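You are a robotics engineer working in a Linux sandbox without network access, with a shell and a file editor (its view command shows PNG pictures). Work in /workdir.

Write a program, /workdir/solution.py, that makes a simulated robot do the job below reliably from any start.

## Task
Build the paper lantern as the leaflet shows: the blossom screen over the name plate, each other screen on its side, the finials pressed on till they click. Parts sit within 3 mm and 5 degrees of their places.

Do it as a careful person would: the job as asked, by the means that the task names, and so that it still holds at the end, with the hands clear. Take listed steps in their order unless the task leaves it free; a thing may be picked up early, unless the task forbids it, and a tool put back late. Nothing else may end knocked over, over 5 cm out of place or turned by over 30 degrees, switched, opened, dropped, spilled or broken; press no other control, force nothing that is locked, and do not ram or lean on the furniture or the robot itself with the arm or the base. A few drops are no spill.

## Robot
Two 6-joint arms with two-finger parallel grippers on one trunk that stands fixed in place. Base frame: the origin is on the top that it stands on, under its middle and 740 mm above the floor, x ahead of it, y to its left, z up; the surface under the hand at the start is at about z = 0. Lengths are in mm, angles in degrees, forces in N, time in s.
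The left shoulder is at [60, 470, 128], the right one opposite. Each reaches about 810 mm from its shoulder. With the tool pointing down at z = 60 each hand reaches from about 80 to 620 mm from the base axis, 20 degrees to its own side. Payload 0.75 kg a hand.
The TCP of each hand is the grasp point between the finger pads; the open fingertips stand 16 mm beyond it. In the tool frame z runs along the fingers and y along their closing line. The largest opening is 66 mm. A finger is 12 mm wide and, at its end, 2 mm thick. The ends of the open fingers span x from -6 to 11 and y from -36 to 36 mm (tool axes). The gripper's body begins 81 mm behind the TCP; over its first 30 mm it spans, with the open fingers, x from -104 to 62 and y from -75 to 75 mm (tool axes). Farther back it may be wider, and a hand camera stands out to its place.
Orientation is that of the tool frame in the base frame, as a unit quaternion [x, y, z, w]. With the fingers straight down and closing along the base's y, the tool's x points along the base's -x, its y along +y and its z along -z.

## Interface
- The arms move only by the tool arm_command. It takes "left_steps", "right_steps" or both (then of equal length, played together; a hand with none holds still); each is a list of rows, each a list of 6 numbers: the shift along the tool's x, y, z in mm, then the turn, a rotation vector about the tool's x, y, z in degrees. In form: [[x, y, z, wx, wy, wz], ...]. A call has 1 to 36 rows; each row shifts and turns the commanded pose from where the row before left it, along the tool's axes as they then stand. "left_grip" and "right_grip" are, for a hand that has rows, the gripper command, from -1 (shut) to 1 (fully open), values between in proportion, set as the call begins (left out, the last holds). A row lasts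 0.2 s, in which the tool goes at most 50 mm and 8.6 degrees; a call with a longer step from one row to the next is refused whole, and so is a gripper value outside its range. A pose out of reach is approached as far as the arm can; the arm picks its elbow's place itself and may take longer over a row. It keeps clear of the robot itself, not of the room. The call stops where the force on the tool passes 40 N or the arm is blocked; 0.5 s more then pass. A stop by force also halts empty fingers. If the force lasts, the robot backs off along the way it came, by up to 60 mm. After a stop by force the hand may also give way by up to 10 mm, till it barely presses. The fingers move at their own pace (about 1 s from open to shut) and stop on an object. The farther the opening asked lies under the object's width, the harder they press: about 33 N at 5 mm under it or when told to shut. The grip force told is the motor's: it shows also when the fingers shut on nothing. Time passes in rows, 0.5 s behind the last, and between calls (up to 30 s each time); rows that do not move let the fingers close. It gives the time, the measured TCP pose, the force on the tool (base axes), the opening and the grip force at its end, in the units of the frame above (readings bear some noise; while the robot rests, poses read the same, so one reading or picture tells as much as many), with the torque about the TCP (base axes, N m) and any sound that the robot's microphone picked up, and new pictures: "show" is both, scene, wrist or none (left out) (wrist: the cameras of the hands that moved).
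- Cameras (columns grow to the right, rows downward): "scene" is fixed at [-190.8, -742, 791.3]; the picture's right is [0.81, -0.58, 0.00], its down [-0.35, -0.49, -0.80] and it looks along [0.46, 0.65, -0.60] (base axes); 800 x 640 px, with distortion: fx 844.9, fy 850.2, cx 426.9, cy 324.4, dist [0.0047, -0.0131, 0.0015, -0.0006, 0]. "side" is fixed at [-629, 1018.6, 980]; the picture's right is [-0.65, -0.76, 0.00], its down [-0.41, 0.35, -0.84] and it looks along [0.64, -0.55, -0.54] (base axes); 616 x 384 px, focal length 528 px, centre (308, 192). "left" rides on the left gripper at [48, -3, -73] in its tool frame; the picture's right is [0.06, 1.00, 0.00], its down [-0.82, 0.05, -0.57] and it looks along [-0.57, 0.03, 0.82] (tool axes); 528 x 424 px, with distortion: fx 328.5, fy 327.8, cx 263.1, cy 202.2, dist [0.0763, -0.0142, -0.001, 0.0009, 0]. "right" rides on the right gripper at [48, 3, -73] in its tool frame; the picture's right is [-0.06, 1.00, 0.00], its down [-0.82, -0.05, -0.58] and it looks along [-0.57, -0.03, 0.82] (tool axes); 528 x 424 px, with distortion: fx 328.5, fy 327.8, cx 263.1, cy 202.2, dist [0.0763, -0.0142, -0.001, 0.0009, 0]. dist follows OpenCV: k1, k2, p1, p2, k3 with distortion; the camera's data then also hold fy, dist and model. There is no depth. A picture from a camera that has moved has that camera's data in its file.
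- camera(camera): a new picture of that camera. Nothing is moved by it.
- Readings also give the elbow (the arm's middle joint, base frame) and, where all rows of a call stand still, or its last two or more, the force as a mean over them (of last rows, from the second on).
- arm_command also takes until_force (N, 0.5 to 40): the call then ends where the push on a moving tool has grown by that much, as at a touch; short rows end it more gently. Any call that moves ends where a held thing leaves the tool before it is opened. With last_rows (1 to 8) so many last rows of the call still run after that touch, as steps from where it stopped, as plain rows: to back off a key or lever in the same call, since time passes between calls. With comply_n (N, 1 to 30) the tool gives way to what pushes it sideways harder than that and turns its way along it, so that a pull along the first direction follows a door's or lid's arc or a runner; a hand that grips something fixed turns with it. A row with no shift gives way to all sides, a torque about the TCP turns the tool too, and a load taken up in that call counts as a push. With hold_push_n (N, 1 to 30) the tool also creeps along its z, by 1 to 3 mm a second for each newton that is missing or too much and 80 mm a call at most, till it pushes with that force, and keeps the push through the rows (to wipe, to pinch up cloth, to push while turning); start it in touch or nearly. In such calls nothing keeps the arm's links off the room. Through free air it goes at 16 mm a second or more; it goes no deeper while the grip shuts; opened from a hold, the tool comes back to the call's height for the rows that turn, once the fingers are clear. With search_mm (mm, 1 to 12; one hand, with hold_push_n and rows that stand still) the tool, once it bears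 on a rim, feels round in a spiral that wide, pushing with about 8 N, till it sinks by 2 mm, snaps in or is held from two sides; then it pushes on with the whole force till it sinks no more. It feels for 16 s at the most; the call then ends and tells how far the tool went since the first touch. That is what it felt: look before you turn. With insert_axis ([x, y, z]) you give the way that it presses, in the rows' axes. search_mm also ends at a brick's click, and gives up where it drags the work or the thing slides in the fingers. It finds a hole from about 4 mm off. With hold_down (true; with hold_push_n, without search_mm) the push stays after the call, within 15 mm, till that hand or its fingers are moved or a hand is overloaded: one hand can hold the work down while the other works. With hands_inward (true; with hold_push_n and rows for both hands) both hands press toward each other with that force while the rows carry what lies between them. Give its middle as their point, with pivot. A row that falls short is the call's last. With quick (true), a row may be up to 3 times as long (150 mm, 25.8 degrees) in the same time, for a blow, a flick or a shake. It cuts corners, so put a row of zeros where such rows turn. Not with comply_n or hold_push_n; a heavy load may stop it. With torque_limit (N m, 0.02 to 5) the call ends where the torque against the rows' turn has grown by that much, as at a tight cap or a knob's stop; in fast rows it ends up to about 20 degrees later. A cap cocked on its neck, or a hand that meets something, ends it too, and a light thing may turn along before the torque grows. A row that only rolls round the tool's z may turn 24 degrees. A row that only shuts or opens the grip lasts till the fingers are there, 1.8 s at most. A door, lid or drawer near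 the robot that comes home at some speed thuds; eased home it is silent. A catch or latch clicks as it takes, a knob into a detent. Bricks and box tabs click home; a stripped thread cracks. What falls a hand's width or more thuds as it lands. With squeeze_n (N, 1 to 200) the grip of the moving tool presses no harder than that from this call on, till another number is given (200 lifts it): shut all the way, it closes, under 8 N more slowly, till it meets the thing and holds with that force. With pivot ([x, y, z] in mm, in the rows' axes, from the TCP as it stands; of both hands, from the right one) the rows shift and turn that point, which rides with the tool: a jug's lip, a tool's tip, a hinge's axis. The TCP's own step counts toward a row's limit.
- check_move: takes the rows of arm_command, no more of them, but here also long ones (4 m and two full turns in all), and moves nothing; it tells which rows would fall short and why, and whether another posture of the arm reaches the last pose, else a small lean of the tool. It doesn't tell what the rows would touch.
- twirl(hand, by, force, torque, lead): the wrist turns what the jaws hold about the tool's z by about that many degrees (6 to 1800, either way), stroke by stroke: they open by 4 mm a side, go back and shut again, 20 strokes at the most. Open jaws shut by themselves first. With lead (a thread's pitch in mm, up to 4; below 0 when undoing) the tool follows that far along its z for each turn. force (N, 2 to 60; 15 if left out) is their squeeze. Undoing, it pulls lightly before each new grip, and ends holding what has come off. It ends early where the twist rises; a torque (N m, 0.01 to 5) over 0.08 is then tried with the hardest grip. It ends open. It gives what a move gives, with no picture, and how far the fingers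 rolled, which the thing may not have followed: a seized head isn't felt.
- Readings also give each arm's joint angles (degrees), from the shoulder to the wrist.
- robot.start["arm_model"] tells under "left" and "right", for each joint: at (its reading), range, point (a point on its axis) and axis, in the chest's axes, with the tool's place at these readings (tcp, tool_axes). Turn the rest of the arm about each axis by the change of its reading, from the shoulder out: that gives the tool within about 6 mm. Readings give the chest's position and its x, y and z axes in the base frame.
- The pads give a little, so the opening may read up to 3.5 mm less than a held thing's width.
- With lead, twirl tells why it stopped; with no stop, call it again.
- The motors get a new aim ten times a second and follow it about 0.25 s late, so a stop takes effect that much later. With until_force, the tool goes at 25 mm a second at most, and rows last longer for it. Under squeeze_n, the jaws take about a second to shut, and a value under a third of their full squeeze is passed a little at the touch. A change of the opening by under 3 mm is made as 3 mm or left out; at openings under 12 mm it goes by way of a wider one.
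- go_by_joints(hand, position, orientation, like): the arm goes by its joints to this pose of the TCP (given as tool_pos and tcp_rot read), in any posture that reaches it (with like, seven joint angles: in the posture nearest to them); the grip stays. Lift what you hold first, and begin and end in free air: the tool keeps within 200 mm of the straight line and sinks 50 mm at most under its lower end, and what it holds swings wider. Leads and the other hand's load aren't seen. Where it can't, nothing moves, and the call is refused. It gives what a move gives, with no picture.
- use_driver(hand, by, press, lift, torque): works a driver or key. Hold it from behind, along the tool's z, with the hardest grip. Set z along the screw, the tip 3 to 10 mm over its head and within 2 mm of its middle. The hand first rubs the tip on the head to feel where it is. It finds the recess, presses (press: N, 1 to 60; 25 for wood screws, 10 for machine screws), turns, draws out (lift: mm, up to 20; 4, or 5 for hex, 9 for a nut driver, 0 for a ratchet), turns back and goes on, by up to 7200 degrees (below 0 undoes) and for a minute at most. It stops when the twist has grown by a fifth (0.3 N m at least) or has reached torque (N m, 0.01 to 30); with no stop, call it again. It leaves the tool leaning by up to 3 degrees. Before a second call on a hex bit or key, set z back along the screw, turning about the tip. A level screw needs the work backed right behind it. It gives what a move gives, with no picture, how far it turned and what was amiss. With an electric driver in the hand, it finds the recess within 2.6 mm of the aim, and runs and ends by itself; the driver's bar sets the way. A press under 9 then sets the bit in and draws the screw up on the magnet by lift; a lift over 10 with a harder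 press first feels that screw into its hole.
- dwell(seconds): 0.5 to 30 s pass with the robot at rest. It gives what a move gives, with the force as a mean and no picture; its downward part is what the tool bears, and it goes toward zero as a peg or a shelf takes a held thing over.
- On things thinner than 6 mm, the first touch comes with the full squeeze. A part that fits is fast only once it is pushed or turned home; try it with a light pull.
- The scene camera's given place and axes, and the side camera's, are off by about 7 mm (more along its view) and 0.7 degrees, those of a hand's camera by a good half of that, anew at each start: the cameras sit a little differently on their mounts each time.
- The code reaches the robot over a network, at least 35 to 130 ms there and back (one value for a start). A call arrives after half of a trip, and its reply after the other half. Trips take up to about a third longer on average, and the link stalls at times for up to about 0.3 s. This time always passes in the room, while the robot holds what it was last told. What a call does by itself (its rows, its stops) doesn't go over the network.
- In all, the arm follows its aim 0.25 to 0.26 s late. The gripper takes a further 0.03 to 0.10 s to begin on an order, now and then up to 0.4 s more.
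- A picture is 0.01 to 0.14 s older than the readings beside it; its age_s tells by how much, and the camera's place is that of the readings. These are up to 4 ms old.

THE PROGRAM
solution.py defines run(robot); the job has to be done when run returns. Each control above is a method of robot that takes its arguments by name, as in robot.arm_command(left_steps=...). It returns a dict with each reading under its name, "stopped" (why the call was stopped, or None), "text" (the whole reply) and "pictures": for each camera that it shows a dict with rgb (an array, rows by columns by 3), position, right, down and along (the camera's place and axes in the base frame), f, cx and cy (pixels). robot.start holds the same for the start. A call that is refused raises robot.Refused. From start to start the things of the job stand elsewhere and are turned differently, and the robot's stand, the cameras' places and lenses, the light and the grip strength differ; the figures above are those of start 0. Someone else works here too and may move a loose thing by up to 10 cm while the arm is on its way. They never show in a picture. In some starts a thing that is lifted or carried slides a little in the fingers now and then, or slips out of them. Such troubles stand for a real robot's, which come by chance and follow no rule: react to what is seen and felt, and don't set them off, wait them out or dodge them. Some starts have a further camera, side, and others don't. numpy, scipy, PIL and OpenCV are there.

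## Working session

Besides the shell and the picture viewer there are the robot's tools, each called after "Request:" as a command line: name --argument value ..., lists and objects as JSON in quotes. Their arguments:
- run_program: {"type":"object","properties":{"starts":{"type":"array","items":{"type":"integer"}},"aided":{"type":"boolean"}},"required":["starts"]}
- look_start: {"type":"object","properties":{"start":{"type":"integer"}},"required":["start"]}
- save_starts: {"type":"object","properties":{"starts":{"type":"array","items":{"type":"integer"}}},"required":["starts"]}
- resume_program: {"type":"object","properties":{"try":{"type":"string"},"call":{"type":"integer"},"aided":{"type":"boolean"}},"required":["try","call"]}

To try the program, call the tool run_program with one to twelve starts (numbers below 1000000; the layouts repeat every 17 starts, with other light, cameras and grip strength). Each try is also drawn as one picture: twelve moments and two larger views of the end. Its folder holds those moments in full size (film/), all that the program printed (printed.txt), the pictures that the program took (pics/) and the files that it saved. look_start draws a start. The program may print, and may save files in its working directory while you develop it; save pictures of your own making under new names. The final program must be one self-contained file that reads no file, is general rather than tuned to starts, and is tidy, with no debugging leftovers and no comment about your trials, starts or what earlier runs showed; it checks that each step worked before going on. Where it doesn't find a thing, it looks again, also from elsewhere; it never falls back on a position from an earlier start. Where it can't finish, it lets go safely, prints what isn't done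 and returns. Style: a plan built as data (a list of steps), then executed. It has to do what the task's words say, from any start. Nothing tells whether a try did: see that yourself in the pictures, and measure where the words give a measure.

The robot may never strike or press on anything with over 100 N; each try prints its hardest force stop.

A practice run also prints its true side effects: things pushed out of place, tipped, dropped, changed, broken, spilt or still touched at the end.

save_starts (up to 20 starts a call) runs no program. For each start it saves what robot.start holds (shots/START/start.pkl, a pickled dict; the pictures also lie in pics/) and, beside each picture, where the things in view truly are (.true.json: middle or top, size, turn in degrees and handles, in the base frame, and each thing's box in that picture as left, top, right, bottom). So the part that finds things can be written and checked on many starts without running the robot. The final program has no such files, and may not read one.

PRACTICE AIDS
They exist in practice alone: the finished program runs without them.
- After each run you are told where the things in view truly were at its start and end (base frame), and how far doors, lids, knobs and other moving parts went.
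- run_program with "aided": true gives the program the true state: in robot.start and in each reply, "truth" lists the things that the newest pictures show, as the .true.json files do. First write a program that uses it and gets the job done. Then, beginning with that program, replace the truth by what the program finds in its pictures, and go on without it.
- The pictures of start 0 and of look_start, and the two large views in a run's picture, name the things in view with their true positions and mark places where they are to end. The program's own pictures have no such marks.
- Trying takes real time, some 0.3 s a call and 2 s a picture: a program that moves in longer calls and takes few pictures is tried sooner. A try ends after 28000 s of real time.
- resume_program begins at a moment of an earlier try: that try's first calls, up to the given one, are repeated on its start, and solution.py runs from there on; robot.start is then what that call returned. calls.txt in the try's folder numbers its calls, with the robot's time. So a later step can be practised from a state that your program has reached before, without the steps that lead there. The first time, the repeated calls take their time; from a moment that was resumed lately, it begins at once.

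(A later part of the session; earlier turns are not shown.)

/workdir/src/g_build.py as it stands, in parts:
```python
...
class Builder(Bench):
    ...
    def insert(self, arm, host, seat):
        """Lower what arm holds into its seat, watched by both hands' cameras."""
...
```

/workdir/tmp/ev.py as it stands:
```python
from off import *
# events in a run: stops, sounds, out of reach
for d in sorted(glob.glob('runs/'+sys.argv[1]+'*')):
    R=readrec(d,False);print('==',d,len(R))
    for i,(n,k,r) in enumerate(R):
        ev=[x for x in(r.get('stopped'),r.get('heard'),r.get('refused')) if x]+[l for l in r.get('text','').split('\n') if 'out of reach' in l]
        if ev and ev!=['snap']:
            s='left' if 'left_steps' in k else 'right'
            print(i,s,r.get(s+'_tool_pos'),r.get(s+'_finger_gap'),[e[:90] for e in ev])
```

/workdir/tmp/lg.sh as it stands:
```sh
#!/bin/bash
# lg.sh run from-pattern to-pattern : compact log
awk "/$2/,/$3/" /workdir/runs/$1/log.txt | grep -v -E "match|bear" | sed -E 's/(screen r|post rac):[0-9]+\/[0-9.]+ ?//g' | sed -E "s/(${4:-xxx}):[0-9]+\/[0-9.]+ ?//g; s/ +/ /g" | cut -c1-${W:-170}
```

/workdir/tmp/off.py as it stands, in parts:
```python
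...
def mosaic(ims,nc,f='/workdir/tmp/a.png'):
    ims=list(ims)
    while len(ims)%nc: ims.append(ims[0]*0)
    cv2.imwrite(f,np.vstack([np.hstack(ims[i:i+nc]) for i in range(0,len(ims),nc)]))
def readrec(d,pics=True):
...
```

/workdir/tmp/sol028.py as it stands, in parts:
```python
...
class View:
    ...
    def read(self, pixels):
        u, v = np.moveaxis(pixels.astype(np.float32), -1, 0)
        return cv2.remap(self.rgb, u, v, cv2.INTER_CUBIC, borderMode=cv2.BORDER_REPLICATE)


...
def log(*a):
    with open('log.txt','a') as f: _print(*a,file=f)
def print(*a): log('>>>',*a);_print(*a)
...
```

Request:
run_program --starts '[28,19,21,22,23,25,26,27,30,31,33,18]' --aided true

```text
start 28: the program ran to its end; ended at 1315 s after 772 calls; force stops 0; side effects: none; picture: runs/028_start28/film.png
truly, at the start (base frame, mm): lantern base middle [211.0, 52.0, 54.0], turned -87.0 degrees; grooved post middle [185.0, 292.0, 81.0], turned -90.0 degrees; grooved post middle [245.0, 292.0, 81.0], turned 0.0 degrees; grooved post middle [185.0, 237.0, 81.0], turned -90.0 degrees; grooved post middle [245.0, 237.0, 81.0], turned 180.0 degrees; pink blossom screen middle [250.0, -145.0, 59.0], turned -90.0 degrees; green bamboo screen middle [150.0, -145.0, 59.0], turned -90.0 degrees; red leaf screen middle [300.0, -145.0, 59.0], turned -90.0 degrees; blue snowflake screen middle [200.0, -145.0, 59.0], turned -90.0 degrees; crown frame middle [391.0, 254.0, 16.0], turned -86.0 degrees; finial middle [328.0, -251.0, 16.0], turned -154.0 degrees; finial middle [143.0, -364.0, 16.0], turned -163.0 degrees; finial middle [389.0, -146.0, 16.0], turned 165.0 degrees; finial middle [179.0, -274.0, 16.0], turned 170.0 degrees; lantern leaflet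 middle [609.0, 490.0, 133.0], turned -90.0 degrees
truly, at the end (base frame, mm): lantern base middle [250.0, 53.0, 54.0], turned -87.0 degrees; grooved post middle [308.0, 119.0, 93.0], turned -177.0 degrees; grooved post middle [191.0, -12.0, 93.0], turned 3.0 degrees; grooved post middle [184.0, 112.0, 93.0], turned -87.0 degrees; grooved post middle [315.0, -5.0, 93.0], turned 94.0 degrees; pink blossom screen middle [187.0, 51.0, 88.0], turned -87.0 degrees; green bamboo screen middle [253.0, -9.0, 88.0], turned 3.0 degrees; red leaf screen middle [312.0, 58.0, 88.0], turned -87.0 degrees; blue snowflake screen middle [246.0, 116.0, 88.0], turned 4.0 degrees; crown frame middle [250.0, 54.0, 150.0], turned -177.0 degrees; finial middle [315.0, -5.0, 172.0], turned -115.0 degrees; finial middle [308.0, 119.0, 172.0], turned 31.0 degrees; finial middle [184.0, 112.0, 172.0], turned -132.0 degrees; finial middle [191.0, -12.0, 172.0], turned -169.0 degrees; lantern leaflet middle [609.0, 490.0, 133.0], turned -90.0 degrees
bring the base within reach: the base is not where it was
The lantern is built.

start 19: the program ran to its end; ended at 1216 s after 727 calls; force stops 0; side effects: none; picture: runs/028_start19/film.png
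truly, at the start (base frame, mm): lantern base middle [225.0, 115.0, 54.0], turned -77.0 degrees; grooved post middle [185.0, 343.0, 81.0], turned -90.0 degrees; grooved post middle [245.0, 342.0, 81.0], turned 0.0 degrees; grooved post middle [185.0, 288.0, 81.0], turned -90.0 degrees; grooved post middle [245.0, 288.0, 81.0], turned 180.0 degrees; pink blossom screen middle [250.0, -95.0, 59.0], turned -90.0 degrees; green bamboo screen middle [150.0, -95.0, 59.0], turned -90.0 degrees; red leaf screen middle [300.0, -95.0, 59.0], turned -90.0 degrees; blue snowflake screen middle [200.0, -95.0, 59.0], turned -90.0 degrees; crown frame middle [379.0, 336.0, 16.0], turned -93.0 degrees; finial middle [97.0, -86.0, 16.0], turned -161.0 degrees; finial middle [151.0, -298.0, 16.0], turned -152.0 degrees; finial middle [386.0, -112.0, 16.0], turned -171.0 degrees; finial middle [174.0, -228.0, 16.0], turned 148.0 degrees
truly, at the end (base frame, mm): lantern base middle [225.0, 115.0, 54.0], turned -77.0 degrees; grooved post middle [151.0, 161.0, 93.0], turned -77.0 degrees; grooved post middle [178.0, 40.0, 93.0], turned 13.0 degrees; grooved post middle [271.0, 189.0, 93.0], turned -167.0 degrees; grooved post middle [299.0, 68.0, 93.0], turned 103.0 degrees; pink blossom screen middle [164.0, 101.0, 88.0], turned -77.0 degrees; green bamboo screen middle [239.0, 54.0, 88.0], turned 13.0 degrees; red leaf screen middle [285.0, 129.0, 88.0], turned -77.0 degrees; blue snowflake screen middle [211.0, 175.0, 88.0], turned 13.0 degrees; crown frame middle [225.0, 115.0, 150.0], turned -167.0 degrees; finial middle [299.0, 68.0, 172.0], turned 65.0 degrees; finial middle [178.0, 40.0, 172.0], turned 159.0 degrees; finial middle [272.0, 190.0, 172.0], turned 168.0 degrees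; finial middle [151.0, 161.0, 172.0], turned 88.0 degrees; lantern leaflet middle [597.0, 532.0, 133.0], turned -90.0 degrees
set a finial on pin 2: the finial is not where it was
set a finial on pin 2: the finial is not where it was
check the lantern: a pink is not in its place
check the lantern: a pink is not in its place
check the lantern: a pink is not in its place
check the lantern: a pink is not in its place
check the lantern: a pink is not in its place
Not done: check the lantern

start 21: the program ran to its end; ended at 1211 s after 741 calls; force stops 0; side effects: none; picture: runs/028_start21/film.png
truly, at the start (base frame, mm): lantern base middle [244.0, 111.0, 54.0], turned -108.0 degrees; grooved post middle [185.0, 343.0, 81.0], turned -90.0 degrees; grooved post middle [245.0, 342.0, 81.0], turned 0.0 degrees; grooved post middle [185.0, 288.0, 81.0], turned -90.0 degrees; grooved post middle [245.0, 288.0, 81.0], turned 180.0 degrees; pink blossom screen middle [250.0, -95.0, 59.0], turned -90.0 degrees; green bamboo screen middle [150.0, -95.0, 59.0], turned -90.0 degrees; red leaf screen middle [300.0, -95.0, 59.0], turned -90.0 degrees; blue snowflake screen middle [200.0, -95.0, 59.0], turned -90.0 degrees; crown frame middle [401.0, 343.0, 16.0], turned -90.0 degrees; finial middle [334.0, -103.0, 16.0], turned -164.0 degrees; finial middle [86.0, -267.0, 16.0], turned -154.0 degrees; finial middle [277.0, -186.0, 16.0], turned -148.0 degrees; finial middle [335.0, -237.0, 16.0], turned 159.0 degrees; lantern leaflet middle [594.0, 537.0, 133.0], turned -90.0 degrees
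truly, at the end (base frame, mm): lantern base middle [244.0, 111.0, 54.0], turned -108.0 degrees; grooved post middle [205.0, 189.0, 93.0], turned -108.0 degrees; grooved post middle [166.0, 71.0, 93.0], turned -18.0 degrees; grooved post middle [323.0, 151.0, 93.0], turned 162.0 degrees; grooved post middle [284.0, 33.0, 93.0], turned 71.0 degrees; pink blossom screen middle [185.0, 131.0, 88.0], turned -108.0 degrees; green bamboo screen middle [225.0, 52.0, 88.0], turned -18.0 degrees; red leaf screen middle [304.0, 92.0, 88.0], turned -108.0 degrees; blue snowflake screen middle [263.0, 170.0, 88.0], turned -18.0 degrees; crown frame middle [245.0, 110.0, 150.0], turned -108.0 degrees; finial middle [322.0, 151.0, 172.0], turned 177.0 degrees; finial middle [284.0, 33.0, 172.0], turned -91.0 degrees; finial middle [167.0, 71.0, 172.0], turned 77.0 degrees; finial middle [205.0, 189.0, 172.0], turned 72.0 degrees; lantern leaflet middle [594.0, 537.0, 133.0], turned -90.0 degrees
set a post at corner 2: the post does not go in
set a finial on pin 1: the finial is not where it was
set a finial on pin 1: the finial is not where it was
set a finial on pin 1: the right arm did not get through: out of reach
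The lantern is built.

start 22: the program ran to its end; ended at 1135 s after 670 calls; force stops 0; side effects: none; picture: runs/028_start22/film.png
truly, at the start (base frame, mm): lantern base middle [236.0, 132.0, 54.0], turned -92.0 degrees; grooved post middle [185.0, 343.0, 81.0], turned -90.0 degrees; grooved post middle [245.0, 342.0, 81.0], turned 0.0 degrees; grooved post middle [185.0, 288.0, 81.0], turned -90.0 degrees; grooved post middle [245.0, 288.0, 81.0], turned 180.0 degrees; pink blossom screen middle [250.0, -95.0, 59.0], turned -90.0 degrees; green bamboo screen middle [150.0, -95.0, 59.0], turned -90.0 degrees; red leaf screen middle [300.0, -95.0, 59.0], turned -90.0 degrees; blue snowflake screen middle [200.0, -95.0, 59.0], turned -90.0 degrees; crown frame middle [372.0, 341.0, 16.0], turned -95.0 degrees; finial middle [141.0, -200.0, 16.0], turned -167.0 degrees; finial middle [149.0, -264.0, 16.0], turned 179.0 degrees; finial middle [361.0, -117.0, 16.0], turned 175.0 degrees; finial middle [261.0, -258.0, 16.0], turned -167.0 degrees; lantern leaflet middle [594.0, 532.0, 133.0], turned -92.0 degrees
truly, at the end (base frame, mm): lantern base middle [236.0, 132.0, 54.0], turned -92.0 degrees; grooved post middle [176.0, 197.0, 93.0], turned -91.0 degrees; grooved post middle [171.0, 73.0, 93.0], turned -3.0 degrees; grooved post middle [300.0, 192.0, 93.0], turned 178.0 degrees; grooved post middle [295.0, 68.0, 93.0], turned 88.0 degrees; pink blossom screen middle [174.0, 135.0, 88.0], turned -92.0 degrees; green bamboo screen middle [233.0, 71.0, 88.0], turned -2.0 degrees; red leaf screen middle [297.0, 130.0, 88.0], turned -92.0 degrees; blue snowflake screen middle [238.0, 195.0, 88.0], turned -2.0 degrees;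 crown frame middle [236.0, 132.0, 150.0], turned 178.0 degrees; finial middle [300.0, 192.0, 172.0], turned 158.0 degrees; finial middle [295.0, 68.0, 172.0], turned 152.0 degrees; finial middle [176.0, 197.0, 172.0], turned 159.0 degrees; finial middle [171.0, 73.0, 172.0], turned 139.0 degrees; lantern leaflet middle [594.0, 532.0, 133.0], turned -92.0 degrees
The lantern is built.

start 23: the program ran to its end; ended at 1166 s after 663 calls; force stops 0; side effects: none; picture: runs/028_start23/film.png
truly, at the start (base frame, mm): lantern base middle [238.0, 127.0, 54.0], turned -93.0 degrees; grooved post middle [185.0, 343.0, 81.0], turned -90.0 degrees; grooved post middle [245.0, 342.0, 81.0], turned 0.0 degrees; grooved post middle [185.0, 288.0, 81.0], turned -90.0 degrees; grooved post middle [245.0, 288.0, 81.0], turned 180.0 degrees; pink blossom screen middle [250.0, -95.0, 59.0], turned -90.0 degrees; green bamboo screen middle [150.0, -95.0, 59.0], turned -90.0 degrees; red leaf screen middle [300.0, -95.0, 59.0], turned -90.0 degrees; blue snowflake screen middle [200.0, -95.0, 59.0], turned -90.0 degrees; crown frame middle [390.0, 327.0, 16.0], turned -90.0 degrees; finial middle [87.0, -133.0, 16.0], turned 172.0 degrees; finial middle [120.0, -289.0, 16.0], turned -155.0 degrees; finial middle [392.0, -224.0, 16.0], turned 159.0 degrees; finial middle [255.0, -204.0, 16.0], turned -151.0 degrees; lantern leaflet middle [592.0, 505.0, 133.0], turned -89.0 degrees
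truly, at the end (base frame, mm): lantern base middle [238.0, 127.0, 54.0], turned -93.0 degrees; grooved post middle [179.0, 191.0, 93.0], turned -92.0 degrees; grooved post middle [174.0, 67.0, 93.0], turned -3.0 degrees; grooved post middle [303.0, 186.0, 93.0], turned 177.0 degrees; grooved post middle [297.0, 62.0, 93.0], turned 88.0 degrees; pink blossom screen middle [176.0, 129.0, 88.0], turned -93.0 degrees; green bamboo screen middle [236.0, 64.0, 88.0], turned -2.0 degrees; red leaf screen middle [300.0, 124.0, 88.0], turned -92.0 degrees; blue snowflake screen middle [241.0, 188.0, 88.0], turned -2.0 degrees; crown frame middle [238.0, 127.0, 150.0], turned 177.0 degrees; finial middle [303.0, 186.0, 172.0], turned 79.0 degrees; finial middle [297.0, 62.0, 172.0], turned 104.0 degrees; finial middle [174.0, 67.0, 172.0], turned 139.0 degrees; finial middle [179.0, 191.0, 172.0], turned -179.0 degrees; lantern leaflet middle [592.0, 505.0, 133.0], turned -89.0 degrees
press home the finial on pin 1: the left arm did not get through: stopped in row 2 (left hand): the held thing left the tool; the commanded pose is now the measured one
The lantern is built.

start 25: the program ran to its end; ended at 1107 s after 669 calls; force stops 0; side effects: none; picture: runs/028_start25/film.png
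truly, at the start (base frame, mm): lantern base middle [225.0, 116.0, 54.0], turned -99.0 degrees; grooved post middle [185.0, 342.0, 81.0], turned -90.0 degrees; grooved post middle [245.0, 342.0, 81.0], turned 0.0 degrees; grooved post middle [185.0, 287.0, 81.0], turned -90.0 degrees; grooved post middle [245.0, 287.0, 81.0], turned 180.0 degrees; pink blossom screen middle [250.0, -95.0, 59.0], turned -90.0 degrees; green bamboo screen middle [150.0, -95.0, 59.0], turned -90.0 degrees; red leaf screen middle [300.0, -95.0, 59.0], turned -90.0 degrees; blue snowflake screen middle [200.0, -95.0, 59.0], turned -90.0 degrees; crown frame middle [396.0, 330.0, 16.0], turned -87.0 degrees; finial middle [310.0, -245.0, 16.0], turned 174.0 degrees; finial middle [105.0, -168.0, 16.0], turned -170.0 degrees; finial middle [265.0, -191.0, 16.0], turned 169.0 degrees; finial middle [204.0, -215.0, 16.0], turned -175.0 degrees; lantern leaflet middle [609.0, 540.0, 133.0], turned -90.0 degrees
truly, at the end (base frame, mm): lantern base middle [225.0, 116.0, 54.0], turned -99.0 degrees; grooved post middle [174.0, 187.0, 93.0], turned -99.0 degrees; grooved post middle [154.0, 65.0, 93.0], turned -9.0 degrees; grooved post middle [296.0, 167.0, 93.0], turned 170.0 degrees; grooved post middle [276.0, 44.0, 93.0], turned 80.0 degrees; pink blossom screen middle [164.0, 126.0, 88.0], turned -99.0 degrees; green bamboo screen middle [215.0, 54.0, 88.0], turned 171.0 degrees; red leaf screen middle [286.0, 105.0, 88.0], turned -99.0 degrees; blue snowflake screen middle [235.0, 177.0, 88.0], turned -9.0 degrees; crown frame middle [224.0, 116.0, 150.0], turned 171.0 degrees; finial middle [154.0, 65.0, 172.0], turned 122.0 degrees; finial middle [296.0, 167.0, 172.0], turned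 33.0 degrees; finial middle [174.0, 187.0, 172.0], turned 126.0 degrees; finial middle [276.0, 44.0, 172.0], turned 155.0 degrees; lantern leaflet middle [609.0, 540.0, 133.0], turned -90.0 degrees
set a finial on pin 4: the finial is not where it was
The lantern is built.

start 26: the program ran to its end; ended at 1097 s after 668 calls; force stops 0; side effects: none; picture: runs/028_start26/film.png
truly, at the start (base frame, mm): lantern base middle [190.0, 139.0, 54.0], turned -83.0 degrees; grooved post middle [185.0, 342.0, 81.0], turned -90.0 degrees; grooved post middle [245.0, 342.0, 81.0], turned 0.0 degrees; grooved post middle [185.0, 287.0, 81.0], turned -90.0 degrees; grooved post middle [245.0, 287.0, 81.0], turned 180.0 degrees; pink blossom screen middle [250.0, -95.0, 59.0], turned -90.0 degrees; green bamboo screen middle [150.0, -95.0, 59.0], turned -90.0 degrees; red leaf screen middle [300.0, -95.0, 59.0], turned -90.0 degrees; blue snowflake screen middle [200.0, -95.0, 59.0], turned -90.0 degrees; crown frame middle [395.0, 320.0, 16.0], turned -90.0 degrees; finial middle [119.0, -186.0, 16.0], turned 161.0 degrees; finial middle [103.0, -286.0, 16.0], turned -152.0 degrees; finial middle [359.0, -86.0, 16.0], turned -158.0 degrees; finial middle [389.0, -251.0, 16.0], turned -173.0 degrees
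truly, at the end (base frame, mm): lantern base middle [190.0, 139.0, 54.0], turned -83.0 degrees; grooved post middle [121.0, 194.0, 93.0], turned -84.0 degrees; grooved post middle [245.0, 208.0, 93.0], turned -172.0 degrees; grooved post middle [136.0, 70.0, 93.0], turned 7.0 degrees; grooved post middle [259.0, 85.0, 93.0], turned 98.0 degrees; pink blossom screen middle [129.0, 133.0, 88.0], turned -83.0 degrees; green bamboo screen middle [197.0, 77.0, 88.0], turned -173.0 degrees; red leaf screen middle [251.0, 146.0, 88.0], turned -84.0 degrees; blue snowflake screen middle [183.0, 201.0, 88.0], turned -173.0 degrees; crown frame middle [190.0, 139.0, 150.0], turned -173.0 degrees; finial middle [245.0, 208.0, 172.0], turned 111.0 degrees; finial middle [259.0, 85.0, 172.0], turned -159.0 degrees; finial middle [121.0, 194.0, 172.0], turned 172.0 degrees; finial middle [135.0, 70.0, 172.0], turned 142.0 degrees; lantern leaflet middle [596.0, 534.0, 133.0], turned -88.0 degrees
The lantern is built.

start 27: the program ran to its end; ended at 1124 s after 659 calls; force stops 0; side effects: none; picture: runs/028_start27/film.png
truly, at the start (base frame, mm): lantern base middle [173.0, 97.0, 54.0], turned -100.0 degrees; grooved post middle [185.0, 342.0, 81.0], turned -90.0 degrees; grooved post middle [245.0, 342.0, 81.0], turned 0.0 degrees; grooved post middle [185.0, 287.0, 81.0], turned -90.0 degrees; grooved post middle [245.0, 287.0, 81.0], turned 180.0 degrees; pink blossom screen middle [250.0, -95.0, 59.0], turned -90.0 degrees; green bamboo screen middle [150.0, -95.0, 59.0], turned -90.0 degrees; red leaf screen middle [300.0, -95.0, 59.0], turned -90.0 degrees; blue snowflake screen middle [200.0, -95.0, 59.0], turned -90.0 degrees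; crown frame middle [390.0, 316.0, 16.0], turned -101.0 degrees; finial middle [79.0, -204.0, 16.0], turned -158.0 degrees; finial middle [155.0, -204.0, 16.0], turned -178.0 degrees; finial middle [167.0, -249.0, 16.0], turned -172.0 degrees; finial middle [327.0, -307.0, 16.0], turned -144.0 degrees; lantern leaflet middle [609.0, 540.0, 133.0], turned -90.0 degrees
truly, at the end (base frame, mm): lantern base middle [173.0, 97.0, 54.0], turned -100.0 degrees; grooved post middle [122.0, 168.0, 93.0], turned -100.0 degrees; grooved post middle [101.0, 46.0, 93.0], turned -8.0 degrees; grooved post middle [244.0, 147.0, 93.0], turned 170.0 degrees; grooved post middle [223.0, 25.0, 93.0], turned 80.0 degrees; pink blossom screen middle [111.0, 108.0, 88.0], turned -100.0 degrees; green bamboo screen middle [162.0, 36.0, 88.0], turned 170.0 degrees; red leaf screen middle [233.0, 85.0, 88.0], turned -99.0 degrees; blue snowflake screen middle [183.0, 158.0, 88.0], turned 170.0 degrees; crown frame middle [172.0, 96.0, 150.0], turned 170.0 degrees; finial middle [244.0, 147.0, 172.0], turned 141.0 degrees; finial middle [101.0, 46.0, 172.0], turned 123.0 degrees; finial middle [223.0, 25.0, 172.0], turned 153.0 degrees; finial middle [122.0, 168.0, 172.0], turned 148.0 degrees; lantern leaflet middle [609.0, 540.0, 133.0], turned -90.0 degrees
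press home the finial on pin 1: the left arm did not get through: stopped in row 2 (left hand): the held thing left the tool; the commanded pose is now the measured one
The lantern is built.

start 30: the program ran to its end; ended at 1177 s after 683 calls; force stops 0; side effects: none; picture: runs/028_start30/film.png
truly, at the start (base frame, mm): lantern base middle [216.0, 116.0, 54.0], turned -103.0 degrees; grooved post middle [185.0, 343.0, 81.0], turned -90.0 degrees; grooved post middle [245.0, 342.0, 81.0], turned 0.0 degrees; grooved post middle [185.0, 288.0, 81.0], turned -90.0 degrees; grooved post middle [245.0, 288.0, 81.0], turned 180.0 degrees; pink blossom screen middle [250.0, -95.0, 59.0], turned -90.0 degrees; green bamboo screen middle [150.0, -95.0, 59.0], turned -90.0 degrees; red leaf screen middle [300.0, -95.0, 59.0], turned -90.0 degrees; blue snowflake screen middle [200.0, -95.0, 59.0], turned -90.0 degrees; crown frame middle [407.0, 327.0, 16.0], turned -94.0 degrees; finial middle [115.0, -140.0, 16.0], turned 170.0 degrees; finial middle [146.0, -305.0, 16.0], turned -164.0 degrees; finial middle [133.0, -183.0, 16.0], turned 166.0 degrees; finial middle [354.0, -193.0, 16.0], turned 168.0 degrees; lantern leaflet middle [606.0, 518.0, 133.0], turned -90.0 degrees
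truly, at the end (base frame, mm): lantern base middle [216.0, 116.0, 54.0], turned -103.0 degrees; grooved post middle [169.0, 190.0, 93.0], turned -103.0 degrees; grooved post middle [290.0, 163.0, 93.0], turned 167.0 degrees; grooved post middle [142.0, 69.0, 93.0], turned -13.0 degrees; grooved post middle [263.0, 42.0, 93.0], turned 77.0 degrees; pink blossom screen middle [155.0, 130.0, 88.0], turned -102.0 degrees; green bamboo screen middle [202.0, 56.0, 88.0], turned 168.0 degrees; red leaf screen middle [276.0, 103.0, 88.0], turned -102.0 degrees; blue snowflake screen middle [229.0, 177.0, 88.0], turned -13.0 degrees; crown frame middle [216.0, 116.0, 150.0], turned 168.0 degrees; finial middle [290.0, 163.0, 172.0], turned 3.0 degrees; finial middle [169.0, 190.0, 172.0], turned -178.0 degrees; finial middle [263.0, 42.0, 172.0], turned 134.0 degrees; finial middle [142.0, 69.0, 172.0], turned 152.0 degrees; lantern leaflet middle [606.0, 518.0, 133.0], turned -90.0 degrees
set a finial on pin 2: the finial is not where it was
set a finial on pin 2: the finial is not where it was
The lantern is built.

start 31: the program ran to its end; ended at 1136 s after 677 calls; force stops 0; side effects: none; picture: runs/028_start31/film.png
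truly, at the start (base frame, mm): lantern base middle [223.0, 117.0, 54.0], turned -105.0 degrees; grooved post middle [185.0, 342.0, 81.0], turned -90.0 degrees; grooved post middle [245.0, 342.0, 81.0], turned 0.0 degrees; grooved post middle [185.0, 287.0, 81.0], turned -90.0 degrees; grooved post middle [245.0, 287.0, 81.0], turned 180.0 degrees; pink blossom screen middle [250.0, -95.0, 59.0], turned -90.0 degrees; green bamboo screen middle [150.0, -95.0, 59.0], turned -90.0 degrees; red leaf screen middle [300.0, -95.0, 59.0], turned -90.0 degrees; blue snowflake screen middle [200.0, -95.0, 59.0], turned -90.0 degrees; crown frame middle [397.0, 334.0, 16.0], turned -88.0 degrees; finial middle [108.0, -238.0, 16.0], turned 172.0 degrees; finial middle [335.0, -170.0, 16.0], turned -164.0 degrees; finial middle [301.0, -227.0, 16.0], turned 156.0 degrees; finial middle [396.0, -267.0, 16.0], turned -169.0 degrees; lantern leaflet middle [609.0, 540.0, 133.0], turned -90.0 degrees
truly, at the end (base frame, mm): lantern base middle [223.0, 117.0, 54.0], turned -105.0 degrees; grooved post middle [180.0, 194.0, 93.0], turned -105.0 degrees; grooved post middle [147.0, 74.0, 93.0], turned -15.0 degrees; grooved post middle [300.0, 161.0, 93.0], turned 165.0 degrees; grooved post middle [267.0, 41.0, 93.0], turned 75.0 degrees; pink blossom screen middle [163.0, 134.0, 88.0], turned -105.0 degrees; green bamboo screen middle [208.0, 58.0, 88.0], turned 165.0 degrees; red leaf screen middle [283.0, 102.0, 88.0], turned -105.0 degrees; blue snowflake screen middle [239.0, 177.0, 88.0], turned -15.0 degrees; crown frame middle [223.0, 118.0, 150.0], turned -106.0 degrees; finial middle [146.0, 74.0, 172.0], turned 122.0 degrees; finial middle [267.0, 41.0, 172.0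], turned -122.0 degrees; finial middle [300.0, 161.0, 172.0], turned 149.0 degrees; finial middle [180.0, 194.0, 172.0], turned -177.0 degrees; lantern leaflet middle [609.0, 540.0, 133.0], turned -90.0 degrees
press home the finial on pin 1: the left arm did not get through: stopped in row 2 (left hand): the held thing left the tool; the commanded pose is now the measured one
set a finial on pin 2: the finial is not where it was
The lantern is built.

start 33: the program ran to its end; ended at 1147 s after 668 calls; force stops 0; side effects: none; picture: runs/028_start33/film.png
truly, at the start (base frame, mm): lantern base middle [194.0, 130.0, 54.0], turned -85.0 degrees; grooved post middle [185.0, 343.0, 81.0], turned -90.0 degrees; grooved post middle [245.0, 342.0, 81.0], turned 0.0 degrees; grooved post middle [185.0, 288.0, 81.0], turned -90.0 degrees; grooved post middle [245.0, 288.0, 81.0], turned 180.0 degrees; pink blossom screen middle [250.0, -95.0, 59.0], turned -90.0 degrees; green bamboo screen middle [150.0, -95.0, 59.0], turned -90.0 degrees; red leaf screen middle [300.0, -95.0, 59.0], turned -90.0 degrees; blue snowflake screen middle [200.0, -95.0, 59.0], turned -90.0 degrees; crown frame middle [390.0, 332.0, 16.0], turned -90.0 degrees; finial middle [178.0, -223.0, 16.0], turned -167.0 degrees; finial middle [113.0, -253.0, 16.0], turned -161.0 degrees; finial middle [378.0, -107.0, 16.0], turned 162.0 degrees; finial middle [280.0, -211.0, 16.0], turned 175.0 degrees; lantern leaflet middle [591.0, 541.0, 133.0], turned -90.0 degrees
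truly, at the end (base frame, mm): lantern base middle [194.0, 130.0, 54.0], turned -85.0 degrees; grooved post middle [128.0, 187.0, 93.0], turned -85.0 degrees; grooved post middle [137.0, 63.0, 93.0], turned 4.0 degrees; grooved post middle [251.0, 197.0, 93.0], turned -175.0 degrees; grooved post middle [261.0, 74.0, 93.0], turned 94.0 degrees; pink blossom screen middle [133.0, 126.0, 88.0], turned -85.0 degrees; green bamboo screen middle [200.0, 69.0, 88.0], turned -175.0 degrees; red leaf screen middle [256.0, 135.0, 88.0], turned -85.0 degrees; blue snowflake screen middle [189.0, 192.0, 88.0], turned -175.0 degrees; crown frame middle [194.0, 130.0, 150.0], turned -175.0 degrees; finial middle [261.0, 74.0, 172.0], turned -170.0 degrees; finial middle [251.0, 197.0, 172.0], turned 139.0 degrees; finial middle [137.0, 63.0, 172.0], turned 85.0 degrees; finial middle [128.0, 187.0, 172.0], turned 90.0 degrees; lantern leaflet middle [591.0, 541.0, 133.0], turned -90.0 degrees
set a finial on pin 3: the finial is not where it was
set a finial on pin 2: the finial is not where it was
The lantern is built.

start 18: the program ran to its end; ended at 1175 s after 690 calls; force stops 0; side effects: none; picture: runs/028_start18/film.png
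truly, at the start (base frame, mm): lantern base middle [234.0, 127.0, 54.0], turned -90.0 degrees; grooved post middle [185.0, 342.0, 81.0], turned -90.0 degrees; grooved post middle [245.0, 342.0, 81.0], turned 0.0 degrees; grooved post middle [185.0, 287.0, 81.0], turned -90.0 degrees; grooved post middle [245.0, 287.0, 81.0], turned 180.0 degrees; pink blossom screen middle [250.0, -95.0, 59.0], turned -90.0 degrees; green bamboo screen middle [150.0, -95.0, 59.0], turned -90.0 degrees; red leaf screen middle [300.0, -95.0, 59.0], turned -90.0 degrees; blue snowflake screen middle [200.0, -95.0, 59.0], turned -90.0 degrees; crown frame middle [379.0, 315.0, 16.0], turned -93.0 degrees; finial middle [152.0, -219.0, 16.0], turned 174.0 degrees; finial middle [187.0, -282.0, 16.0], turned 174.0 degrees; finial middle [318.0, -196.0, 16.0], turned -179.0 degrees; finial middle [298.0, -292.0, 16.0], turned -167.0 degrees; lantern leaflet middle [606.0, 540.0, 133.0], turned -89.0 degrees
truly, at the end (base frame, mm): lantern base middle [234.0, 127.0, 54.0], turned -90.0 degrees; grooved post middle [172.0, 190.0, 93.0], turned -90.0 degrees; grooved post middle [171.0, 65.0, 93.0], turned 0.0 degrees; grooved post middle [296.0, 189.0, 93.0], turned -179.0 degrees; grooved post middle [296.0, 65.0, 93.0], turned 90.0 degrees; pink blossom screen middle [171.0, 128.0, 88.0], turned -90.0 degrees; green bamboo screen middle [234.0, 65.0, 88.0], turned 0.0 degrees; red leaf screen middle [296.0, 127.0, 88.0], turned -90.0 degrees; blue snowflake screen middle [233.0, 189.0, 88.0], turned 0.0 degrees; crown frame middle [234.0, 127.0, 150.0], turned -180.0 degrees; finial middle [295.0, 189.0, 172.0], turned -145.0 degrees; finial middle [172.0, 65.0, 172.0], turned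 134.0 degrees; finial middle [296.0, 65.0, 172.0], turned 165.0 degrees; finial middle [172.0, 190.0, 172.0], turned 171.0 degrees; lantern leaflet middle [606.0, 540.0, 133.0], turned -89.0 degrees
set a finial on pin 3: the right arm did not get through: stopped in row 7 (right hand): the held thing left the tool; the commanded pose is now the measured one
The lantern is built.
```

```bash
cd /workdir && H="pink|green|red|blue|crown|base|post"; W=150 tmp/lg.sh 028_start18 "set a finial on pin 3" "press home" $H | grep -v -E "miss|watch" | head -40;  W=150 tmp/lg.sh 028_start19 "check the lantern" ">>>" | head -16
```

```text
===== 392 12 set a finial on pin 3 114
MOVE 392 finial right 3.6 from [ 153.98 -219.68 0. ] tilt 10 to [410. -5. 0.]
look 394 r finial:14/0.93 finial:55/0.89
look 396 r finial:74/0.92
 closed 400 [ 1.3 -0.73 0.83 -0.19 -0.02 -0.22] 20.6
look 402 r finial:71/0.65
>>> set a finial on pin 3: the right arm did not get through: stopped in row 7 (right hand): the held thing left the tool; the commanded pose is now t
LOSE 406 finial [ 196.1 -167.15 144.5 ] Support(expected=71, share=np.float64(0.647887323943662))
look 408 r finial:30/0.87 finial:21/1.00 finial:27/0.78
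look 410 r finial:17/0.82 finial:14/1.00 finial:25/0.76
found finial [ 84.48 -216.92 11.3 ] -49 90 finial:17/0.82 finial:26/0.92 finial:14/1.00 finial:25/0.72
MOVE 410 finial right 4.5 from [ 300.43 -292.36 0. ] tilt 10 to [410. -5. 0.]
look 412 r finial:19/0.95 finial:53/0.91
look 414 r finial:24/0.96 finial:80/0.94
 closed 418 [-0.17 0.53 0.18 0.09 0.06 0.04] 21.0
look 420 r finial:87/0.57
look 422 r finial:87/0.55
look 430 r finial:72/0.96
MOVE 430 finial left 5.5 from [410.04 -5.25 0. ] tilt 10 to [173.13 189.72 155.66]
look 433 l finial:63/0.95
look 435 l finial:73/0.90
 closed 439 [-0.13 0.15 0.9 -0.03 -0.24 -0.12] 20.9
look 441 l finial:80/0.57
look 445 lr finial:8/1.00 finial:95/0.59
look 449 lr finial:6/1.00 finial:93/0.59
look 452 lr finial:93/0.60
look 458 lr finial:8/1.00 finial:93/0.86
SITS finial True [ 0.41 -0.11 2. 0.33 0.1 0.02] 93 0.86
===== 458 13 press home the finial on pin 3 151
===== 696 23 check the lantern 236
watch left True [226.2 115.9 120. ] [160.74 269.83 276.66] 31
watch right True [226.2 115.9 120. ] [178.51 -47.22 264.48] 30
look 701 lr base:113/0.77 blue:53/1.00 red:18/1.00 pink:36/0.97 green:87/0.95 post:101/0.92 post:57/0.95 post:66/0.92 post:30/1.00 crown:560/0.90 fini
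SITS post True [-0.56 0.09 -1. 0.17 -0. -0.22] 66 0.92
SITS post True [-0.2 -0.47 -0.67 0.93 -0.34 0.66] 30 1.0
SITS post True [-0.22 -0.15 -1.31 0.09 -0.09 -0.06] 101 0.92
SITS post True [-0.14 -0.17 -0.91 -0.12 0.03 0.27] 57 0.95
SITS blue True [ 0.06 -0.21 0.08 0.3 -0.26 -0.26] 53 1.0
SITS red True [ 1.01 -0.25 -0.19 0.41 0.58 -0.13] 18 1.0
SITS pink False [ 3.22 -0.35 0.94 -1.07 -0.18 0. ] 36 0.97
>>> check the lantern: a pink is not in its place
>>> check the lantern: a pink is not in its place
>>> check the lantern: a pink is not in its place
>>> check the lantern: a pink is not in its place
>>> check the lantern: a pink is not in its place
```

```bash
cd /workdir && for s in 19 21 25 30 31 33; do echo "== $s"; grep -B5 -E ">>> set a finial" runs/028_start$s/log.txt | grep -E "LOSE|found|>>>|MOVE|bear fin" | sed -E 's/(screen r|post rac|pink|red|green|blue|crown|post|base):[0-9]+\/[0-9.]+ ?//g' | cut -c1-140; done; python3 tmp/ev.py 028 | grep -v "^==" | cut -c1-130
```

```text
== 19
   bear finial 35 [ 387.84 -111.04    0.  ] finial:53/0.83
   bear finial 0 [ 372.08 -105.89   11.3 ] finial:51/0.39
found finial [ 387.84 -111.04   16.  ] 89 0 finial:53/0.83
>>> set a finial on pin 2: the finial is not where it was
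MOVE 644 finial left 15.1 from [369.48 -25.25   0.  ] tilt 20 to [273.32 190.25 155.11]
>>> set a finial on pin 2: the finial is not where it was
== 21
   bear finial 0 [ 333.06 -104.16    0.  ] finial:48/0.58
   bear finial 14 [ 319.74 -110.18   11.3 ] finial:32/0.72
found finial [ 334.53 -104.08   11.3 ] 22 90 finial:32/0.72
>>> set a finial on pin 1: the finial is not where it was
MOVE 558 finial right 10.4 from [  84.09 -266.26   -0.  ] tilt 10 to [390.  -5.   0.]
LOSE 560 finial [  85.1  -266.52   16.  ] Support(expected=61, share=np.float64(0.03278688524590164))
>>> set a finial on pin 1: the finial is not where it was
   bear finial 0 [166.58 -61.52  25.  ] finial:34/0.09
   bear finial 0 [128.37 -34.14  11.3 ] finial:0/0.00
>>> set a finial on pin 1: the right arm did not get through: out of reach
== 25
   bear finial 48 [374.59 -67.83  -0.  ] finial:62/0.89
   bear finial 0 [375.09 -56.68  11.3 ] finial:64/0.58
found finial [374.59 -67.83  16.  ] 8 0 finial:62/0.89
>>> set a finial on pin 4: the finial is not where it was
== 30
   bear finial 32 [366.66  -3.25  -0.  ] finial:56/0.79
   bear finial 0 [382.03  -4.98  11.3 ] finial:44/0.30
found finial [366.66  -3.25  16.  ] 101 0 finial:56/0.79
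>>> set a finial on pin 2: the finial is not where it was
   bear finial 21 [366.37  -3.79  -0.  ] finial:55/0.69
   bear finial 0 [383.87  -7.55  11.3 ] finial:46/0.37
found finial [366.37  -3.79  16.  ] 145 0 finial:55/0.69
>>> set a finial on pin 2: the finial is not where it was
== 31
   bear finial 37 [ 298.56 -228.98    0.  ] finial:47/0.89
   bear finial 0 [ 305.69 -241.73   11.3 ] finial:46/0.54
found finial [ 298.56 -228.98   16.  ] -34 0 finial:47/0.89
>>> set a finial on pin 2: the finial is not where it was
== 33
   bear finial 49 [ 231.66 -244.      0.  ] finial:71/0.85
   bear finial 0 [ 223.08 -251.24   11.3 ] finial:63/0.52
found finial [ 231.66 -244.     16.  ] -168 0 finial:71/0.85
>>> set a finial on pin 3: the finial is not where it was
   bear finial 28 [ 109.   -253.11    0.  ] finial:52/0.77
   bear finial 0 [ 123.24 -258.98   11.3 ] finial:40/0.53
found finial [ 109.   -253.11   16.  ] 92 0 finial:52/0.77
>>> set a finial on pin 2: the finial is not where it was
403 right [193.8, -168.5, 151.1] 0.0 ['stopped in row 7 (right hand): the held thing left the tool; the commanded pose is now the'
565 right [70.9, -395.0, 271.8] 65.9 ['right hand out of reach, approached as far as the arm can: row 18 (row 18: the arm would m'
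584 left [291.9, 57.4, 207.1] 12.2 ['stopped in row 2 (left hand): the held thing left the tool; the commanded pose is now the ', 
584 left [217.9, 17.1, 203.0] 11.5 ['stopped in row 2 (left hand): the held thing left the tool; the commanded pose is now the ', 
595 left [265.7, 39.8, 204.5] 12.0 ['stopped in row 2 (left hand): the held thing left the tool; the commanded pose is now the ', 
```

```bash
cd /workdir && H="pink|green|red|blue|crown|base|post"; grep MOVE runs/028_start18/log.txt | tail -9; W=150 tmp/lg.sh 028_start18 "set a finial on pin 2" "press home" $H | grep -v -E "watch" | head -24;  W=150 tmp/lg.sh 028_start28 "bring the base" "corner 1" | head -16;  W=150 tmp/lg.sh 028_start21 "corner 2" ">>>" | grep -v look; grep -B12 "out of reach" runs/028_start21/log.txt | grep -E "watch|look|LOSE" | cut -c1-100; ls runs/028_start21 | grep -E "o5[45]"; ls runs/028_start18 | grep -E "o4[24]"
```

```text
MOVE 392 finial right 3.6 from [ 153.98 -219.68    0.  ] tilt 10 to [410.  -5.   0.]
MOVE 410 finial right 4.5 from [ 300.43 -292.36    0.  ] tilt 10 to [410.  -5.   0.]
MOVE 430 finial left 5.5 from [410.04  -5.25   0.  ] tilt 10 to [173.13 189.72 155.66]
MOVE 478 finial right 3.7 from [ 188.82 -282.8     0.  ] tilt 10 to [410.  -5.   0.]
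MOVE 498 finial left 5.8 from [410.35  -5.22   0.  ] tilt 10 to [172.74  66.12 155.27]
MOVE 550 finial right 3.8 from [ 319.64 -196.41    0.  ] tilt 10 to [410.  -5.   0.]
MOVE 570 finial left 5.5 from [410.39  -5.78   0.  ] tilt 10 to [296.28  65.66 155.37]
MOVE 620 finial right 17.4 from [  73.78 -205.57   11.3 ] tilt 35 to [410.  -5.   0.]
MOVE 642 finial left 5.4 from [409.71  -5.66   0.  ] tilt 10 to [296.83 188.6  155.5 ]
===== 620 21 set a finial on pin 2 198
MOVE 620 finial right 17.4 from [ 73.78 -205.57 11.3 ] tilt 35 to [410. -5. 0.]
look 622 r finial:47/0.91
look 624 r finial:61/0.92
 closed 628 [-1.4 0.09 0.39 0.02 -0.22 0.37] 20.9
look 630 r finial:69/0.84
 miss [ -6.63 391.19 34.25 119.63 13.55 -122.59] inhand [ 1.01 0.05 -0.84 0.26 -1.18 -0.14] 20.9 [-0.6 0.4 -2.4]
look 634 r finial:66/0.73
 miss [ 3.2 1.86 42.43 -0.37 0.25 -0.55] inhand [ 1.09 0.09 -0.84 0.38 -1.24 -0.13] 20.9 [-3.9 -3.4 0. ]
look 642 r finial:16/0.56 finial:22/0.82
MOVE 642 finial left 5.4 from [409.71 -5.66 0. ] tilt 10 to [296.83 188.6 155.5 ]
look 645 l finial:64/0.95
look 647 l finial:76/0.92
 closed 651 [-1.3 0.14 -1.3 0.09 -0.23 -0.25] 21.2
look 653 l finial:80/0.69
 miss [-220.65 -40. -133.34 0.31 -0.61 10.48] inhand [ 1.58 -0.08 1.09 -0.05 0.42 -0.05] 21.2 [-0.1 -0.3 -2.6]
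look 657 lr finial:57/0.91 finial:98/0.78 finial:37/0.70
 miss [-0.53 2.97 46.11 -0.32 -0.02 0.4 ] inhand [ 1.62 -0.01 1.03 0.11 0.44 -0.1 ] 21.2 [ 1.8 -1.4 0.4]
look 661 lr finial:58/0.95 finial:97/0.78 finial:38/0.68
 miss [-0.03 0.31 24.91 0.19 0.6 -0.12] inhand [ 1.63 0.05 1.05 0.27 0.41 -0.21] 21.2 [ 0.6 -0.2 1.9]
look 664 lr finial:56/0.93 finial:94/0.81 finial:38/0.68
 miss [ 0.73 0.72 16.82 -0.27 0.33 -0.13] inhand [ 1.69 0.05 0.97 0.32 0.36 -0.26] 21.2 [-0.1 0.8 1.5]
look 670 lr finial:53/0.96 finial:97/0.93 finial:38/0.68
SITS finial True [-0.05 -0.25 1.78 0.59 0.46 -0. ] 97 0.93
===== 22 1 bring the base within reach 17
look 25 l base:225/0.40 blue:51/0.67 red:143/0.97 pink:177/0.97 finial:24/0.92
LOSE 25 base [193.09 54.18 53.96] Support(expected=225, share=np.float64(0.39555555555555555))
>>> bring the base within reach: the base is not where it was
watch left True [230. 110. 0.] [211.75 152.34 299.03] 10
look 29 l blue:48/0.92 red:77/0.77 pink:38/0.74 post:37/0.57 crown:232/0.84 finial:13/1.00
found base [192.22 79.9 53.96] -88 0 base:175/0.90 blue:48/0.92 red:77/0.77 pink:38/0.74 post:37/0.57 crown:233/0.84 finial:13/1.00
watch left True [192.22 79.9 53.96] [166.97 161.03 220.81] 10
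look 31 l base:275/0.93 blue:53/0.70 red:94/0.91 pink:80/0.95 green:48/0.77 crown:62/0.94 finial:14/0.86
oriented [('base', array([192., 80.]), -88, array([ 0.9 , -0.15, -0.29, -0.15]))]
look 33 l base:281/0.95 blue:87/0.84 red:87/0.84 pink:128/0.95 finial:25/0.76
look 35 l base:245/0.85 blue:70/0.86 red:38/1.00 pink:66/0.98 finial:24/0.58
 closed 39 [ 0.26 -0.4 0.38 -0.09 0.08 -0.26] 47.5
look 48 l base:262/0.89 red:128/0.95 pink:70/0.90 finial:30/0.80
watch left True [247.12 55.36 53.96] [189.19 116.1 218.4 ] 10
look 50 l base:266/0.86 red:108/0.91 pink:74/0.92 crown:100/0.96 finial:16/0.94
===== 81 4 set a post at corner 2 36
MOVE 81 post left 3.8 from [187.87 288.3 5.65] tilt 0 to [324.7 149.3 18.3]
 closed 89 [ 0.48 0.38 -1.08 0.18 -0.06 0.12] 18.7
 miss [175.6 -88.37 11.63 0.43 -0.7 108.14] inhand [-0.08 0.11 0.61 0.67 -0.29 0.06] 18.7 [-0.2 -0.4 -2. ]
watch right True [324.84 149.23 33.3 ] [316.97 -75.98 181.89] 40
 miss [ 1.53 -0.97 48.35 0.25 0.48 0.3 ] inhand [-0.08 0.12 0.45 0.48 -0.62 0.01] 18.7 [-3.1 2.1 -1.1]
 miss [ 0.3 -1.88 25.51 -0.06 0.08 0. ] inhand [-0.08 0.12 0.45 0.45 -0.6 -0.02] 18.7 [ 0.3 -0.7 1.9]
 miss [-0.57 -0.45 19.1 -0.6 -0.11 -0.25] inhand [0.06 0.08 0.62 0.59 0.01 0.01] 18.7 [ 0.6 -0.6 1.1]
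>>> set a post at corner 2: the post does not go in
watch right True [ 209.31 -185.17   13.65] [ 201.33 -207.62  231.48] 10
look 558 r base:91/0.97 screen r:324/0.96 green:71/0.97 post:68/0.78 crown:31/0.87 finial:17/0.59
LOSE 560 finial [  85.1  -266.52   16.  ] Support(expected=61, share=np.float64(0.03278688524590164)
look 560 r finial:61/0.03
watch right True [ 334.7  -104.04   11.3 ] [ 318.55 -128.21  232.12] 10
look 564 r base:101/0.63 screen r:287/0.87 post:9/0.78 finial:23/0.48
o540_left.jpg
o540_right.jpg
o552_right.jpg
o554_right.jpg
o558_right.jpg
o420_right.jpg
o422_right.jpg
o441_left.jpg
o445_left.jpg
o445_right.jpg
o449_left.jpg
o449_right.jpg
```

```bash
cd /workdir && python3 - <<'E'
import sys;sys.path.insert(0,'tmp')
from off import *
R=readrec('runs/028_start21',False)
for i in (559,561,562,563,565): 
    n,k,r=R[i];print(i,n,r.get('right_tool_pos'),r.get('right_joint angles'),[l[:300] for l in r['text'].split('\n') if 'reach' in l])
ims=[]
for f,c in (('028_start21/o554_right',(230,180)),('028_start18/o422_right',(330,250)),('028_start18/o441_left',(330,250))):
    ims.append(cv2.imread('runs/'+f+'.jpg')[170:650,290:770])
mosaic(ims,3)
E
```

```text
559 arm_command [80.8, -259.7, 100.3] [74.2, -23.3, 0.0, 139.1, 11.9, 64.1, -99.8] []
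561 arm_command [80.6, -260.0, 99.9] [74.2, -23.3, 0.0, 139.2, 11.9, 64.1, -99.8] []
562 arm_command [80.5, -260.1, 99.4] [74.2, -23.3, 0.0, 139.2, 11.9, 64.1, -99.8] []
563 arm_command [317.5, -124.5, 231.5] [52.8, 21.3, 0.0, 60.5, 1.1, 107.1, -0.4] []
565 arm_command [70.9, -395.0, 271.8] [77.3, -59.4, 0.0, 122.4, 1.7, 106.6, -4.1] ["right hand out of reach, approached as far as the arm can: row 18 (row 18: the arm would meet the robot's body; short by 11.0 mm and 1.0 degrees)"]
```

View /workdir/tmp/a.png

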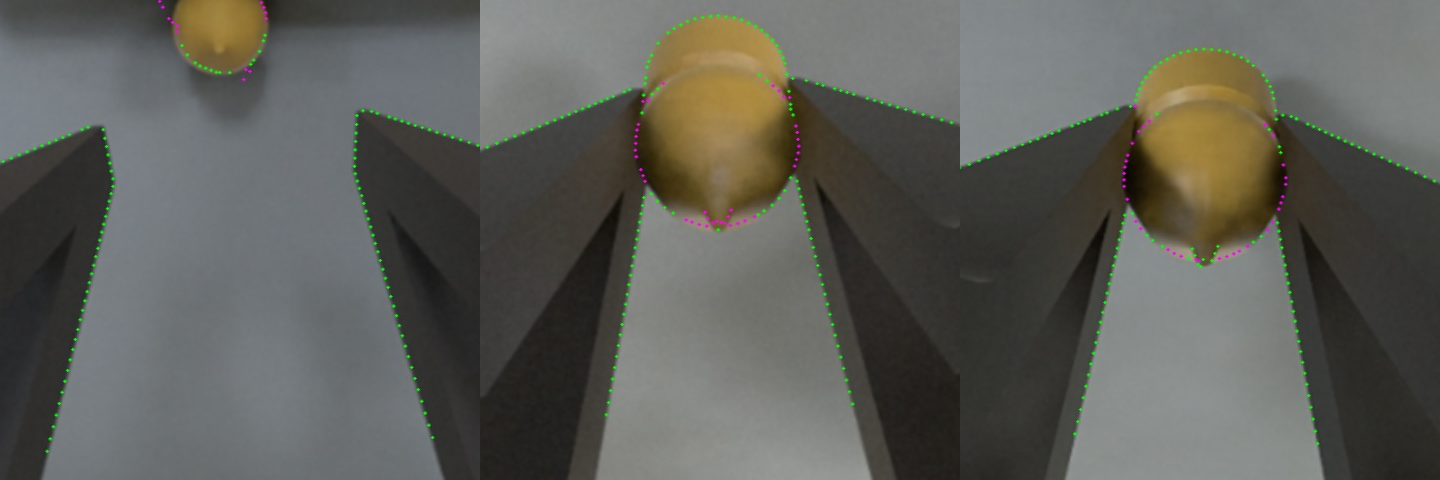

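```bash
cd /workdir && for f in runs/02[3-8]*/log.txt; do grep -B5 -E "found finial.* 90 " $f | grep -E "match|bear|found" | awk -v f=$(echo $f | cut -d/ -f2) '/found/{print f, buf, "FOUND",$3,$4,$5; buf=""; next} /match/{buf=buf" m"$3} /bear/{buf=buf" "$NF}' ; done | cut -c1-200; python3 - <<'E'
import re,glob,numpy as np
up=[];ly=[]
for f in glob.glob('runs/02[78]*/log.txt'):
    L=open(f).read().split('\n')
    for i,l in enumerate(L):
        if l.startswith('found finial') and 'match gold' in L[i-4] and 'match gold' in L[i-2] and 'bear' in L[i-1] and 'bear' in L[i-3]:
            a,b=float(L[i-4].split()[2]),float(L[i-2].split()[2]);sa,sb=[float(L[i-k].split('/')[-1]) for k in(3,1)]
            up.append((a,b,sa,sb))
up=np.array(up);print(len(up));print(np.percentile(np.c_[up,up[:,1]-up[:,0]],[0,5,25,50,75,95,100],axis=0).round(2))
E
```

```text
023_start10  FOUND [ 155.56 -203.81
023_start10  m0.63 finial:17/0.94 m0.37 finial:24/0.88 FOUND [ 78.97 -204.14
023_start12  m0.6 finial:13/0.69 m0.55 finial:19/0.74 FOUND [ 96.9 -179.62
023_start12  m0.33 m0.69 finial:28/0.57 m0.65 finial:35/0.94 FOUND [129.63 349.99 11.3
023_start9  FOUND [386.96 323.68 14.38]
023_start9  m0.63 finial:14/0.79 m0.61 finial:16/0.81 FOUND [357.91 -84.77 11.3
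026_start11  m0.76 finial:45/0.71 m0.63 finial:31/0.87 FOUND [390.56 14.47 11.3
027_start17  m0.1 m0.61 finial:11/1.00 m0.74 finial:18/0.72 FOUND [ 73.97 -115.73
027_start28  m0.12 m0.51 finial:14/1.00 m0.62 finial:17/0.88 FOUND [ 378.46 -139.01
028_start18  m0.83 finial:24/0.42 m0.71 finial:26/0.92 FOUND [ 84.48 -216.92
028_start18  m0.72 finial:26/0.58 m0.68 finial:22/1.00 FOUND [ 84.28 -216.94
028_start19  m0.3 m0.61 finial:7/1.00 m0.61 finial:14/0.86 FOUND [401.32 -89.58 11.3
028_start21  m0.89 finial:48/0.58 m0.72 finial:32/0.72 FOUND [ 334.53 -104.08
028_start28  m0.12 m0.51 finial:18/0.94 m0.61 finial:15/0.93 FOUND [ 379.08 -139.88
028_start31  m0.63 finial:9/0.89 m0.6 finial:20/0.70 FOUND [ 333.19 -174.35
028_start31  m0.52 finial:17/1.00 m0.58 finial:15/1.00 FOUND [ 296.08 -222.48
028_start33  m0.29 m0.67 finial:9/1.00 m0.62 finial:16/0.88 FOUND [378.83 -97.69 11.3
028_start33  m0.78 finial:18/0.89 m0.79 finial:31/0.84 FOUND [ 107.2 -257.11
93
[[ 0.38  0.36  0.42  0.29 -0.33]
 [ 0.53  0.43  0.69  0.4  -0.28]
 [ 0.62  0.52  0.86  0.53 -0.18]
 [ 0.7   0.6   0.93  0.67 -0.1 ]
 [ 0.77  0.66  1.    0.76 -0.03]
 [ 0.87  0.75  1.    0.92  0.09]
 [ 0.96  0.79  1.    1.    0.13]]
```

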